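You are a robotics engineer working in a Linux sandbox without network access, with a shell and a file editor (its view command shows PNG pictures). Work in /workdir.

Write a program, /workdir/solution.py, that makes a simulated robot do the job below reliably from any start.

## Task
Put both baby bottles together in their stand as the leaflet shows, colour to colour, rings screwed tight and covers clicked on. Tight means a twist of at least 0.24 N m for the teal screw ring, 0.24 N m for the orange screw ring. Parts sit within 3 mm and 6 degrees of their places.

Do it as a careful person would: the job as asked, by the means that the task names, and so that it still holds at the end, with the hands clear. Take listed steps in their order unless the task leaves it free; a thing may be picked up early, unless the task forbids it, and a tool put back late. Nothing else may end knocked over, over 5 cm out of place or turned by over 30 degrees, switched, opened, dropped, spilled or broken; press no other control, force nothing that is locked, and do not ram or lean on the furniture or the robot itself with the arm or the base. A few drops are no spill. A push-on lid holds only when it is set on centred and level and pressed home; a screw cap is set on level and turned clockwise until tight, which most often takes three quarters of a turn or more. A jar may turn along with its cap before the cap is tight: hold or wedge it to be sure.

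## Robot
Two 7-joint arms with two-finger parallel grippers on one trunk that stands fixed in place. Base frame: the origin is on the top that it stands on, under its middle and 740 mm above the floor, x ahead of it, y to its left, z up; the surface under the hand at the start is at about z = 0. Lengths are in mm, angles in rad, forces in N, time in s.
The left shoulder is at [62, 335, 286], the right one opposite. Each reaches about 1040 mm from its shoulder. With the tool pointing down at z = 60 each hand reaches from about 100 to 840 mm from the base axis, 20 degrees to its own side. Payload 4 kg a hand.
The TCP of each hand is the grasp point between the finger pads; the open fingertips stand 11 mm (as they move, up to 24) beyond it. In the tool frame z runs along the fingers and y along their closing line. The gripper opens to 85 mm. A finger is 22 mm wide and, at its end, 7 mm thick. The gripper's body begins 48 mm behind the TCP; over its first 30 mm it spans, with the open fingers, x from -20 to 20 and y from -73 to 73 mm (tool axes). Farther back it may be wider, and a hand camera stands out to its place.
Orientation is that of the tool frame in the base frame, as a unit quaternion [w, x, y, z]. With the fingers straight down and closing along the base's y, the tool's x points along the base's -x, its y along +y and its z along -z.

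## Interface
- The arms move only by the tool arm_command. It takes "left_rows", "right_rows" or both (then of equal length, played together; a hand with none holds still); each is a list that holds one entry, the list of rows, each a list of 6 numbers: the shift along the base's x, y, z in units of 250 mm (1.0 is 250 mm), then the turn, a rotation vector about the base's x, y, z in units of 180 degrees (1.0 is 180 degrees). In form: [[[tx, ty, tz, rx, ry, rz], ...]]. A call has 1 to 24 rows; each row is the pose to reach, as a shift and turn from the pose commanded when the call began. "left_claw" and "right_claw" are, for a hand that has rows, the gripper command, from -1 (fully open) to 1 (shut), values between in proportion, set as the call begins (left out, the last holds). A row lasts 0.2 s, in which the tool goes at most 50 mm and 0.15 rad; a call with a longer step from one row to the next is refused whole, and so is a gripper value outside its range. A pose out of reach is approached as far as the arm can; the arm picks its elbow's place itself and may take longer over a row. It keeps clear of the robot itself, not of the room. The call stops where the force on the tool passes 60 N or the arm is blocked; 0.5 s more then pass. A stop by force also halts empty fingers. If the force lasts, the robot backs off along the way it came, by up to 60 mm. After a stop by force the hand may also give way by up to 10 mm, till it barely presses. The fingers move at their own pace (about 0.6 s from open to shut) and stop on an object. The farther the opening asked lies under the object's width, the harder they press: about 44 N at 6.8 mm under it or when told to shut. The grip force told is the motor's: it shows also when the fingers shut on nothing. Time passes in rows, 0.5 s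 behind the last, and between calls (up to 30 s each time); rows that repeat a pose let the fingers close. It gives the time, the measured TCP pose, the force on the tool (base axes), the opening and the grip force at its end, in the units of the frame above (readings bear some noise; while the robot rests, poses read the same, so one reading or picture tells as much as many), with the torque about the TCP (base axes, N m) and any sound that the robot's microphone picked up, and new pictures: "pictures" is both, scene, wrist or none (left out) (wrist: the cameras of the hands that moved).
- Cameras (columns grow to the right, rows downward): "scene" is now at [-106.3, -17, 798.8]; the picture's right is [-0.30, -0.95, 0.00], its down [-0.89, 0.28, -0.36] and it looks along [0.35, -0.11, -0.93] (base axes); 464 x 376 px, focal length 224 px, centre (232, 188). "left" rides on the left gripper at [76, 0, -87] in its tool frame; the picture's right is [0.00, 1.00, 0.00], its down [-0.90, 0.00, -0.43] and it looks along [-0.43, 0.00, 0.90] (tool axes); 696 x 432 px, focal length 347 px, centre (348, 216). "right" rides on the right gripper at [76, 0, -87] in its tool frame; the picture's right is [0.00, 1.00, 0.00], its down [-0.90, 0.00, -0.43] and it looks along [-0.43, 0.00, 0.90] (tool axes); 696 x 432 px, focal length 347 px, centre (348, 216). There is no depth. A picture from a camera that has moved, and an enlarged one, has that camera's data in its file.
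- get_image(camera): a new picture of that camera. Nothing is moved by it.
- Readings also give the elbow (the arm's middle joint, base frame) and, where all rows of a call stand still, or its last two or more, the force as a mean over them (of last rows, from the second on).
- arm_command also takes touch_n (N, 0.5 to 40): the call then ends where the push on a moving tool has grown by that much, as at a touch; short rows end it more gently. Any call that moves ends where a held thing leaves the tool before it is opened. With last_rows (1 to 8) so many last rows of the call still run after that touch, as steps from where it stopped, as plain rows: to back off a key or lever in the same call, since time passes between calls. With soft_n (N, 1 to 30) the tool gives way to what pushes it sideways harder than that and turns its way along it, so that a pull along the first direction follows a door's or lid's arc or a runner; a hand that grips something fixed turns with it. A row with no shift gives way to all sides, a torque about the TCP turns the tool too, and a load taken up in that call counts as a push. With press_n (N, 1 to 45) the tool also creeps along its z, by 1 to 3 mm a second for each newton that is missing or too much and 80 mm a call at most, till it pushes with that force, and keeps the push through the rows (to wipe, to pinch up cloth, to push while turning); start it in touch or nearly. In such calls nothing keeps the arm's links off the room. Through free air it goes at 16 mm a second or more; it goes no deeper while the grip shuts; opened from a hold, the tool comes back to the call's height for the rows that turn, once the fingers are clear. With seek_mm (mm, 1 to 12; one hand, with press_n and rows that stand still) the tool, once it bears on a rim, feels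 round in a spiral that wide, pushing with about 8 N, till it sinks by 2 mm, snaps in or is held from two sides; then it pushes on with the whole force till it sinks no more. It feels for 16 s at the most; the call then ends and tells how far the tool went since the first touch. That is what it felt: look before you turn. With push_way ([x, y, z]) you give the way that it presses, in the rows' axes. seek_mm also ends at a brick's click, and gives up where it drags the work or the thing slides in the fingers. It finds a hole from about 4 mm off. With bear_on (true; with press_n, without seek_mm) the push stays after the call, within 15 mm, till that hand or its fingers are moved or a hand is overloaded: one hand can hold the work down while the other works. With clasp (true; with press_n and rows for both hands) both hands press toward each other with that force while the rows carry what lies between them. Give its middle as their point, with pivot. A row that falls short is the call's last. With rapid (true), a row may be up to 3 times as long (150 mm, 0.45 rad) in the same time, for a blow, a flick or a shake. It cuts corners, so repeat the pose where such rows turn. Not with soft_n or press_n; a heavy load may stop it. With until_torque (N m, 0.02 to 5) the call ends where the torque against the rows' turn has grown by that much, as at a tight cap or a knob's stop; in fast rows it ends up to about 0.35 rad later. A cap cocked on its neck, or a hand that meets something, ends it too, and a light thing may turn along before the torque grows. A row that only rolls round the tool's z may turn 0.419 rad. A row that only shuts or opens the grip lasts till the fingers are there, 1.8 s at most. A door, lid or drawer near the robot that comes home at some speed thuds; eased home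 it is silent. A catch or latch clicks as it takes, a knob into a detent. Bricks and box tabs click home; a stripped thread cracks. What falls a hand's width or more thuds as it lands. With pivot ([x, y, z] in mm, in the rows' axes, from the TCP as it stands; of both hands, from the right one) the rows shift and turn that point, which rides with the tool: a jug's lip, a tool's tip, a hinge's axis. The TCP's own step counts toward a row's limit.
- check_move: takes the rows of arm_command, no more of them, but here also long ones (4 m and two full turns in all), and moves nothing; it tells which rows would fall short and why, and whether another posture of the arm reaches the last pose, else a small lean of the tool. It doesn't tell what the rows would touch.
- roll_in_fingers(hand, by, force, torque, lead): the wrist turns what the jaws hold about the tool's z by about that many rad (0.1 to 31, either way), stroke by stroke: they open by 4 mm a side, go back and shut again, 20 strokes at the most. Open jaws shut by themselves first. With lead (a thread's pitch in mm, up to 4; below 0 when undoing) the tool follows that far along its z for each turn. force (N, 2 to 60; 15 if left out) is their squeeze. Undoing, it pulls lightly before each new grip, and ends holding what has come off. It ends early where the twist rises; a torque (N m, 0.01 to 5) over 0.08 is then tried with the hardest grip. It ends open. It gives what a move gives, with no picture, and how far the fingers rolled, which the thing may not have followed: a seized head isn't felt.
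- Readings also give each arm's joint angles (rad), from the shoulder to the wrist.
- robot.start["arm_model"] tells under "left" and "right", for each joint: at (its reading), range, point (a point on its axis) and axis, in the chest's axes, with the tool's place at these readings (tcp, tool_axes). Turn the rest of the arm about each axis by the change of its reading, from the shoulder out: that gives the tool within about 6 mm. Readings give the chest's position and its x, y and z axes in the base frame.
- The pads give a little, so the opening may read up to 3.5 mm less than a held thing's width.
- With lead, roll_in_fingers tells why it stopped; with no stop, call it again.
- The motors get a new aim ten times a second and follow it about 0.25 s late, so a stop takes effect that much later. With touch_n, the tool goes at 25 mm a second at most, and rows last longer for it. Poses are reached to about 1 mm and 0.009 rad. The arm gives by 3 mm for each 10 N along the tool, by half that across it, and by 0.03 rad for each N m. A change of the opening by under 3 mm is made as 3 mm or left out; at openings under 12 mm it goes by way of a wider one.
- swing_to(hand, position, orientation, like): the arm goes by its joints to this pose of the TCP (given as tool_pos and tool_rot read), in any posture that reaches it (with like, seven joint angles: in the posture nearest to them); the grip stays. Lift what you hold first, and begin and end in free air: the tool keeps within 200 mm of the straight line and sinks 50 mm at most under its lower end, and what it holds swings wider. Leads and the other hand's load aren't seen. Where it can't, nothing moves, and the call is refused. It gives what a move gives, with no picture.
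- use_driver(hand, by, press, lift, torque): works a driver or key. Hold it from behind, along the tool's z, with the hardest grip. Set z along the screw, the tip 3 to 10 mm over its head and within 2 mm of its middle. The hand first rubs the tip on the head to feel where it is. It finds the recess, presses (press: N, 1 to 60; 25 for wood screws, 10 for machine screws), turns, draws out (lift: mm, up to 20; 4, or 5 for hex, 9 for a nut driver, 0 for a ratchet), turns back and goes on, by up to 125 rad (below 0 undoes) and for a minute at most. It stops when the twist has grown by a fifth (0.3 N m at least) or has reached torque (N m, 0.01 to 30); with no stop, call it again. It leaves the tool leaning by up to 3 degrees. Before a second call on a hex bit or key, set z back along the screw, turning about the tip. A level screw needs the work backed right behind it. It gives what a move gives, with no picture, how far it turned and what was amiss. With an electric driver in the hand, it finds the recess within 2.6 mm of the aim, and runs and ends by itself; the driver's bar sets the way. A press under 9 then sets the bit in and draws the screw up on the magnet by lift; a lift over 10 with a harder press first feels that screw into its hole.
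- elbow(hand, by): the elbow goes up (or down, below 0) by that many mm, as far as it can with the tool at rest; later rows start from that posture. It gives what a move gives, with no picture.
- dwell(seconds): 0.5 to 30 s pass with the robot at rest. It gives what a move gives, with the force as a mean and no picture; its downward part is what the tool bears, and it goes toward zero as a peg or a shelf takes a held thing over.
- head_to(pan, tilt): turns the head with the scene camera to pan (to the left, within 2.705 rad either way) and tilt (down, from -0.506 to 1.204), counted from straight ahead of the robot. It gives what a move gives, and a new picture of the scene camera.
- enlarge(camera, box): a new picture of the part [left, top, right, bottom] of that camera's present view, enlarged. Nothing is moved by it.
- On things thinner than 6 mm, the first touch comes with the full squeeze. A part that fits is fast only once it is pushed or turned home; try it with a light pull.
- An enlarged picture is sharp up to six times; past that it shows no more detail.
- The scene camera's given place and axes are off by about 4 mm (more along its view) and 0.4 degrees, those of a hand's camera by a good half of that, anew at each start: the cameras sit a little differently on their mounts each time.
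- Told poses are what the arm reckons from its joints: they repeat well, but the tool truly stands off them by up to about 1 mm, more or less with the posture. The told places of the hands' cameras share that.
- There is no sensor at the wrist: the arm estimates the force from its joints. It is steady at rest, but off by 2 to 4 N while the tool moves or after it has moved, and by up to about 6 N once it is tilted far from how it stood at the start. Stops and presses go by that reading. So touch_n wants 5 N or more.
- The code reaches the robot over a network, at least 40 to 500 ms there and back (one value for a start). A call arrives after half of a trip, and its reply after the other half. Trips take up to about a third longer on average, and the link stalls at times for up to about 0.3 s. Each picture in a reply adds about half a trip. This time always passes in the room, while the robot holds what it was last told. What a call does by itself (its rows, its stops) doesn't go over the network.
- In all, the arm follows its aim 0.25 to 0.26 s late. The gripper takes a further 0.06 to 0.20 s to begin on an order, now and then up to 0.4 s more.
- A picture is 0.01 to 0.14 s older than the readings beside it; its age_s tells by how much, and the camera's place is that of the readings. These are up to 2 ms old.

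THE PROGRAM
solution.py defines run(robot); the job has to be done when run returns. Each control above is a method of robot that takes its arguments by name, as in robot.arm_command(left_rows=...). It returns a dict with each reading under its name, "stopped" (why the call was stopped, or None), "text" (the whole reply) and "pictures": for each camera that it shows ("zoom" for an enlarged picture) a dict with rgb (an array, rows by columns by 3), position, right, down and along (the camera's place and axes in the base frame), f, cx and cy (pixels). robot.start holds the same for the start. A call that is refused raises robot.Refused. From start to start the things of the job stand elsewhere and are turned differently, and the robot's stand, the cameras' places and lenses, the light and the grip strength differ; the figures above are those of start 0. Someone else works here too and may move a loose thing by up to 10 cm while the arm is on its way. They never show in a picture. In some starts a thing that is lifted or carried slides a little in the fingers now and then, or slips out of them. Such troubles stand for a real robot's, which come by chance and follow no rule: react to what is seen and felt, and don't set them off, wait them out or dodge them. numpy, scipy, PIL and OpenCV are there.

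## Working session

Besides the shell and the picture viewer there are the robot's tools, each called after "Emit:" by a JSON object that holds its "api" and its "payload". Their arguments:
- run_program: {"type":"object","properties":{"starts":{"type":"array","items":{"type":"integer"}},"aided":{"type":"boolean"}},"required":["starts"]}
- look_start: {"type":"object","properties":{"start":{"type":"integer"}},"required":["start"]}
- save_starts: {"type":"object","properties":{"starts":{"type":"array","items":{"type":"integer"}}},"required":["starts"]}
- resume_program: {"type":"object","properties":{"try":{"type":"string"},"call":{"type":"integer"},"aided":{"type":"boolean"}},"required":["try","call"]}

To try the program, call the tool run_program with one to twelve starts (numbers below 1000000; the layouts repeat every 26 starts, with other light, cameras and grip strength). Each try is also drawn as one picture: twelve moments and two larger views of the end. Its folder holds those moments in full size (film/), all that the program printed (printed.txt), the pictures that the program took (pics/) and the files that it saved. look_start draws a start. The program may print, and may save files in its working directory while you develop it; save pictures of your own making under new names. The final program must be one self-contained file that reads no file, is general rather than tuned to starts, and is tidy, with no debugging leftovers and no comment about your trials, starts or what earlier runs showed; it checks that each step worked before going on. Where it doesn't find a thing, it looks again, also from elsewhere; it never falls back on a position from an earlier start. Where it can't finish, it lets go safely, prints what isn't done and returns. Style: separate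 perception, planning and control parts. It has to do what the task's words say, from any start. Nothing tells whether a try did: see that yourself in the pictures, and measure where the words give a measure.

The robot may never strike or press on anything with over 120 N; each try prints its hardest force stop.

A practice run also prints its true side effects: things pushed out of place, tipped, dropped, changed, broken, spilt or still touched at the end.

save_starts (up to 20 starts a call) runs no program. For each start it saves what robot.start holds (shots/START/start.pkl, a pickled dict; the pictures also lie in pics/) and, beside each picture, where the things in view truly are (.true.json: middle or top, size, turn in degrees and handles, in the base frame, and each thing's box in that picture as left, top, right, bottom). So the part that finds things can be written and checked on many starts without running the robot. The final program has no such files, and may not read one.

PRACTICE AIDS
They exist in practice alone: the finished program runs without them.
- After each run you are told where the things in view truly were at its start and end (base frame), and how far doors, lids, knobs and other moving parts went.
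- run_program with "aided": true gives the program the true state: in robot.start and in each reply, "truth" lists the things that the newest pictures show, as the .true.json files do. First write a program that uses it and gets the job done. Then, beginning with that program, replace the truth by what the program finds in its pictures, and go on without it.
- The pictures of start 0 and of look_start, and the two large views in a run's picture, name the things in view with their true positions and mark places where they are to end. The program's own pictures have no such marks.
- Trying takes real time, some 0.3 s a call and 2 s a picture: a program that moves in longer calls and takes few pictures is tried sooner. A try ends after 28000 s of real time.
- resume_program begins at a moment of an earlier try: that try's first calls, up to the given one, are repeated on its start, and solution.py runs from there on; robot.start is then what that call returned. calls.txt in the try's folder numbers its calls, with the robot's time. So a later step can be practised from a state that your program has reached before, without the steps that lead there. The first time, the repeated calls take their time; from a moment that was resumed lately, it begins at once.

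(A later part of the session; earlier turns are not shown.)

```bash
cd /workdir; wc src/*.py dev/*.py dev/*.sh; cat dev/log.sh; cat src/a_geometry.py src/b_shapes.py
```

```text
   104    433   3402 src/a_geometry.py
   185   1358   9452 src/b_shapes.py
   515   3625  29777 src/c_perception.py
   597   4214  33464 src/d_planning.py
   133    622   5923 src/e_control.py
   478   2247  22671 src/f_job.py
    11     48    795 dev/aid.py
    60    250   3788 dev/aid_eyes.py
    22     78   1558 dev/body.py
     3      8    345 dev/build_aid.py
   355   2351  19238 dev/c_old.py
    37    167   2370 dev/collect.py
    33    283   3757 dev/common.py
    10     33    681 dev/crop.py
    32    139   2291 dev/debug.py
     8     22    303 dev/ed.py
    16     41    666 dev/kin0.py
    77    563   4490 dev/kin1.py
    29    107   1730 dev/lib0.py
    10     29    529 dev/list.py
    14     56    749 dev/mont.py
    19     53    891 dev/offline.py
    19     50   1197 dev/ortho.py
    23     98   1826 dev/profile.py
  1283   7204  64402 dev/sol_aided_020.py
    30    111   1825 dev/stats.py
    15     52    825 dev/t.py
    26     83   1601 dev/t_cal.py
    23     97   1392 dev/t_camtruth.py
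    14     53    973 dev/t_col.py
    28    237   2700 dev/t_disc.py
    10     36    657 dev/t_far.py
    12     33    736 dev/t_fing.py
    20     74   1409 dev/t_hand.py
    20     63   1012 dev/t_plan.py
    22    127   1518 dev/t_prof.py
    20     90   1215 dev/t_scale.py
    10     36    711 dev/t_seed.py
    19     67   1336 dev/t_show.py
    19     81   1381 dev/t_slide.py
    22     95   1242 dev/t_star.py
    38     99   1939 dev/t_stars.py
    17     51    851 dev/t_steady.py
     7     36    636 dev/t_table.py
    14     67    951 dev/t_tmp.py
    29    114   1674 dev/t_wrist.py
    15     67    880 dev/tr.py
     8     33    355 dev/truth.py
    15     60   1020 dev/views.py
     1     16    132 dev/build.sh
     2     21    143 dev/log.sh
  4529  25978 245409 total
# usage: log.sh RUN [pattern] : compact log
grep -v "cand " /workdir/runs/$1/log.txt | grep -E "${2:-^[0-9]|^  \[|^[A-Z]}" | cut -c1-${3:-220}
"""Puts two baby bottles together in their stand.

The file has five parts: geometry and the shapes of the things, perception, planning, control, and the job.
Lengths are in mm, angles in rad, forces in N. A pose is a 4 x 4 matrix.
"""
from contextlib import contextmanager
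from dataclasses import dataclass, field, replace

import cv2
import numpy as np
from scipy import ndimage
from scipy.spatial.transform import Rotation

# ======================================================================================================================
# Geometry
# ======================================================================================================================

X, Y, Z = np.eye(3)
ORIGIN = np.zeros(3)


def unit(v):
    v = np.asarray(v, float)
    return v / np.maximum(np.linalg.norm(v, axis=-1, keepdims=True), 1e-12)


def rot_about(axis, angle):
    """Rotation matrices about one unit axis, for an angle or an array of angles."""
    x, y, z = axis
    k = np.array([[0, -z, y], [z, 0, -x], [-y, x, 0.0]])
    angle = np.asarray(angle, float)[..., None, None]
    return np.eye(3) + np.sin(angle) * k + (1 - np.cos(angle)) * (k @ k)


def rot_between(a, b):
    """The least rotation that takes one direction into another."""
    cross = np.cross(a, b)
    return rot_about(unit(cross), np.arctan2(np.linalg.norm(cross), a @ b))


def frame(pos=ORIGIN, rot=np.eye(3)):
    pos, rot = np.asarray(pos, float), np.asarray(rot, float)
    pose = np.zeros(np.broadcast_shapes(pos.shape[:-1], rot.shape[:-2]) + (4, 4))
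    pose[..., :3, :3], pose[..., :3, 3], pose[..., 3, 3] = rot, pos, 1
    return pose


def turn(axis, angle):
    return frame(ORIGIN, rot_about(axis, angle))


def moved(pose, shift):
    return frame(pose[..., :3, 3] + shift, pose[..., :3, :3])


def backed(tool, distance):
    """A tool pose drawn back along its fingers."""
    return moved(tool, -distance * tool[..., :3, 2])


def apply(pose, points):
    return points @ np.swapaxes(pose[..., :3, :3], -1, -2) + pose[..., None, :3, 3]


def along(pos, axis):
    """The pose with z along the axis and y level."""
    axis = unit(axis)
    side = unit(np.cross(Z, axis)) if abs(axis[2]) < 0.99999 else Y
    side = unit(side - axis * (side @ axis))
    return frame(pos, np.c_[np.cross(side, axis), side, axis])


def tilt_of(pose):
    return float(np.arccos(np.clip(pose[2, 2], -1, 1)))


def distance(a, b):
    return float(np.linalg.norm(a[:3, 3] - b[:3, 3]))


def circle(radius, height, x=0.0, y=0.0, count=48):
    angle = np.linspace(0, 2 * np.pi, count, endpoint=False)
    return np.c_[x + radius * np.cos(angle), y + radius * np.sin(angle), np.full(count, float(height))]


def lathe(*profile, x=0.0):
    """Points of a convex body of revolution, from pairs of radius and height."""
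    return np.concatenate([circle(radius, height, x) for radius, height in profile])


def box(xs, ys, zs):
    return np.array([(x, y, z) for x in xs for y in ys for z in zs], float)


DIRECTIONS = np.concatenate([circle(np.cos(e), np.sin(e), count=16) for e in np.radians([-68, -45, -20, 0, 20, 45, 68])]
                            + [[Z, -Z]])


def sleeve(centres, radii):
    """Convex pieces, each the hull of two balls that follow one another."""
    balls = np.array(centres)[:, None] + np.array(radii)[:, None, None] * DIRECTIONS
    return list(np.concatenate([balls[1:], balls[:-1]], axis=1))


# ======================================================================================================================
# The things. Each is a union of convex pieces, with its origin in the middle of its lower end and z along its axis.
# ======================================================================================================================

COLOURS = ("teal", "orange")
WELLS = {"teal": -48.0, "orange": 48.0}  # along the stand's x, which points to its rounder end
ORDER = ("bottle", "vent", "teat", "ring", "cover")

TABLE = (1300, 830)
PLATE = np.concatenate([circle(r, h, x, y) for h in (0, 6) for r, x, s in ((20, -70, 22), (40, 50, 2)) for y in (s, -s)])
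SHAPES = {
    "table": [box((-1, 1), (-1, 1), (0,)) * (*TABLE, 0) / 2],
    "stand": [PLATE] + [lathe((32.5, 6), (32.5, 34), x=x) for x in WELLS.values()],
    "bottle": [lathe((23, 0), (25.5, 3), (26.7, 12), (26.7, 78), (26, 84.5), (20, 90.3)), lathe((20.2, 90.3), (20.2, 106.3))],
    "vent": [lathe((3.5, 0.6), (3.5, 70)), lathe((3.5, 70), (14.5, 85.5), (16, 88.5), (16, 91.5)),
             lathe((19.2, 91.5), (19.2, 94)), lathe((8.5, 94), (8.5, 103), (7, 106))],
    "teat": [lathe((19.2, 0), (19.2, 2.5)), lathe((14.8, 2.5), (14.8, 8.5), (13, 14.5), (6, 20)),
             lathe((5.2, 20), (5.7, 31), (5.3, 33.3), (3, 35.7))],
    "ring": [lathe((26.3, 0), (26.2, 8.5)), lathe((23.9, 8.5), (23.9, 18.4), (22, 20.4))],
    "cover": [lathe((26.4, 0), (26, 15), (25.4, 25), (24.1, 30), (20, 40.8), (13.7, 45.2), (4, 47))],
    "holder": [lathe((30, 0), (30, 5)), lathe((8, 5), (8, 66))],
    "leaflet": [np.r_[box((-210, 210), (-96, 96), (0,)), box((-210, 210), (38,), (265,))]],
}


@dataclass(frozen=True)
class Fitting:
    """How a kind of part is gripped and where it goes."""
    seat: float  # height of its origin above the table when it is set on
    entry: float  # how far it is lowered into or over what lies under it
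    grip_at: float  # height on the part of the lowest point of the fingers
    width: float  # its width there
    squeeze: float  # the opening asked to hold it
    leans: tuple  # angles between the fingers and its axis, the best first
    depth: float = 5  # how far inside the pads' edges its axis runs


UPRIGHT_LEANS = (0, 0.3, -0.3, 0.6, -0.6, 0.8, 0.95, 1.1)
FITTINGS = {
    "bottle": Fitting(7, 28, 91.5, 40.4, 35, UPRIGHT_LEANS),
    "vent": Fitting(21, 94, 79.5, 38.4, 33, (-0.7, -0.9, -0.5, -1.1, 1.2, 1.4, -0.3), 10),
    "teat": Fitting(115, 13, 3.5, 29.6, 24, UPRIGHT_LEANS),
    "ring": Fitting(106, 46, 1.5, 53, 47, UPRIGHT_LEANS),
    "cover": Fitting(109.5, 43, 2.5, 53.4, 49.5, UPRIGHT_LEANS),
    "holder": Fitting(0, 0, 30, 16, 11, UPRIGHT_LEANS),
}
RESTS = {  # the tilts at which a kind of thing lies still, the usual one first
    "bottle": (0, 1.57), "vent": (1.4,), "teat": (0, 1.97), "ring": (0, 1.75, np.pi), "cover": (0, 1.62, np.pi),
    "stand": (0,), "holder": (0,),
}
RING_TIGHT = 100.4  # height of a ring that is screwed home
RING_LEDGE = 8.5
RIM = 113.3  # height of a bottle's rim in the stand
UNKNOWN = 30.0**2 * np.eye(2)


@dataclass(eq=False)
class Thing:
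    kind: str
    pose: np.ndarray
    colour: str = None
    well: str = None  # the colour of the well in which it is mounted
    done: bool = False  # whether it is mounted for good
    home: np.ndarray = None  # where it stood before it was slid aside
    doubt: np.ndarray = field(default_factory=lambda: UNKNOWN)  # the covariance of its place on the table

    def pieces(self):
        return [apply(self.pose, piece) for piece in SHAPES[self.kind]]

    def middle(self):
        return apply(self.pose, np.concatenate(SHAPES[self.kind]).mean(axis=0)[None])[0]

    def __str__(self):
        return f"{self.colour} {self.kind}" if self.colour else self.kind


def resting(kind, pose):
    """The nearest pose in which a thing lies still on the table, with its middle over the same place."""
    tilt = min(RESTS[kind], key=lambda rest: abs(rest - tilt_of(pose)))
    axis = (turn(Z, np.arctan2(pose[1, 2], pose[0, 2])) @ turn(Y, tilt))[:3, 2]
    thing = Thing(kind, frame(ORIGIN, rot_between(pose[:3, 2], axis) @ pose[:3, :3]))
    x, y, _ = Thing(kind, pose).middle() - thing.middle()
    return moved(thing.pose, (x, y, -np.concatenate(thing.pieces())[:, 2].min()))


class World:
    """What is known of the table: its things, and its edges that may have a wall."""

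    def __init__(self):
        self.table, self.things = None, []
        self.edges = []  # (outward normal, offset, may have a wall)
        self.upset = False  # whether anything may have been tipped over
        self.lost = [Thing(kind, frame(500 * X), None if kind in ("vent", "teat", "holder") else colour)
                     for kind in FITTINGS for colour in COLOURS] + [Thing("stand", frame(500 * X))]

    def all(self, kind):
        return [thing for thing in self.things if thing.kind == kind]

    def loose(self, kind, colour):
        return [thing for thing in self.all(kind) if not thing.well and thing.colour in (None, colour)]

    def mounted(self, well):
        """What a well holds, from the bottle up."""
        return sorted((thing for thing in self.things if well and thing.well == well), key=lambda thing: ORDER.index(thing.kind))

    def missing(self):
        return [thing for thing in self.lost if thing.kind != "holder" and not thing.well]

    def open_steps(self):
        done = {(thing.kind, thing.well) for thing in self.things + self.lost if thing.done}
        return [(kind, well) for kind in ORDER for well in COLOURS if (kind, well) not in done]

    def lose(self, thing):
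        """Notes that a thing is not where it was. The stand takes along what it holds."""
        gone = [thing] + [other for other in self.things if other.well and thing.kind == "stand"]
        self.things, self.lost = [other for other in self.things if other not in gone], self.lost + gone
        thing.well, thing.done = None, False

    def regain(self, thing, pose):
        back = [other for other in self.lost if other is thing or (other.well and thing.kind == "stand")]
        self.things, self.lost = self.things + back, [other for other in self.lost if other not in back]
        thing.doubt = UNKNOWN
        self.move(thing, pose @ turn(Z, np.pi * (thing.kind == "stand" and pose[:3, 0] @ thing.pose[:3, 0] < 0)))

    def well_place(self, well):
        return apply(self.all("stand")[0].pose, WELLS[well] * X[None])[0]

    def move(self, thing, pose):
        """Notes a loose thing's new pose. What the stand holds goes along if the wells have left it."""
        thing.pose = pose
        for well in COLOURS if thing.kind == "stand" else ():
            stack = self.mounted(well)
            if stack and np.linalg.norm((stack[0].pose[:3, 3] - self.well_place(well))[:2]) > 4:
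                stack[0].doubt = thing.doubt
                self.shift_stack(well, self.well_place(well) - stack[0].pose[:3, 3])

    def shift_stack(self, well, shift):
        for thing in self.mounted(well):
            thing.pose = moved(thing.pose, shift * (1, 1, 0))

    def follow_stacks(self):
        """Keeps the stand under its two bottles."""
        if all(map(self.mounted, COLOURS)):
            teal, orange = (self.mounted(colour)[0].pose[:3, 3] * (1, 1, 0) for colour in COLOURS)
            self.all("stand")[0].pose = frame((teal + orange) / 2, rot_about(Z, np.arctan2(*(orange - teal)[1::-1])))

    def seat(self, kind, well):
        """The pose at which a part is set on."""
        stack = self.mounted(well)
        x, y, _ = stack[0].pose[:3, 3] if stack else self.well_place(well)
        return frame([x, y, FITTINGS[kind].seat])


def finger_tip(width):
    """How far the fingertips stand beyond the TCP."""
    return 24.3 - 57.15 * (1 - np.sqrt(1 - (width / 114.3 - 0.1) ** 2))


def gripper_pieces(width):
    """The hand in the tool frame, as groups of balls (x, y, z, radius)."""
    tip, half = finger_tip(width), width / 2
    crank = 0.58 - np.arcsin((half - 5.7) / 57.15)
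    pivot = np.array([half + 7.5, tip - 44.5])
    heel, knuckle = pivot + (18, -6.5), np.array([30.6 + 31.7 * np.cos(crank), -83.5 + 31.7 * np.sin(crank)])
    pad = [(x, half + y, tip - z, r) for x in (-7, 7) for y, z, r in ((3.6, 4, 3.6), (4, 13, 4), (5, 23, 5), (6, 33, 6))]
    links = [(x, *(a + t * (b - a)), 9) for x in (-6, 6)
             for a, b, steps in ((heel, knuckle, (0, 0.5, 1)), (pivot, np.array([13.2, -77.5]), (0, 0.4))) for t in steps]
    body = [(0, 16, -68, 20), (0, -16, -68, 20), (0, 0, -105, 39), (0, 0, -140, 40), (0, 0, -195, 46), (0, 0, -250, 48),
            (-42, 0, -90, 16), (-42, 0, -114, 16), (81, 0, -99, 25), (60, 20, -146, 29), (60, -20, -146, 29)]
    mirror = np.array([1, -1, 1, 1])
    return [np.array(pad), pad * mirror, np.array(links), links * mirror, np.array(body, float)]


def finger_pieces(width):
    """Convex pieces in the tool frame that cover the fingers."""
    tip, half = finger_tip(width), width / 2
    pads = [box((-11, 11), (side * half, side * (half + 6.5)), (tip - 37.5, tip)) for side in (1, -1)]
    backs = [box((-8, 8), (side * (half + 6.5), side * (half + 13)), (tip - 45, tip - 9)) for side in (1, -1)]
    links = [balls[:, None, :3] + 13 * DIRECTIONS[::3] for balls in gripper_pieces(width)[2:4]]
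    return pads + backs + [link.reshape(-1, 3) for link in links]


MAST_PIECES = sleeve([(0, 0, 0), (10, 0, 100), (-85, 0, 440)], [55, 60, 28])
```

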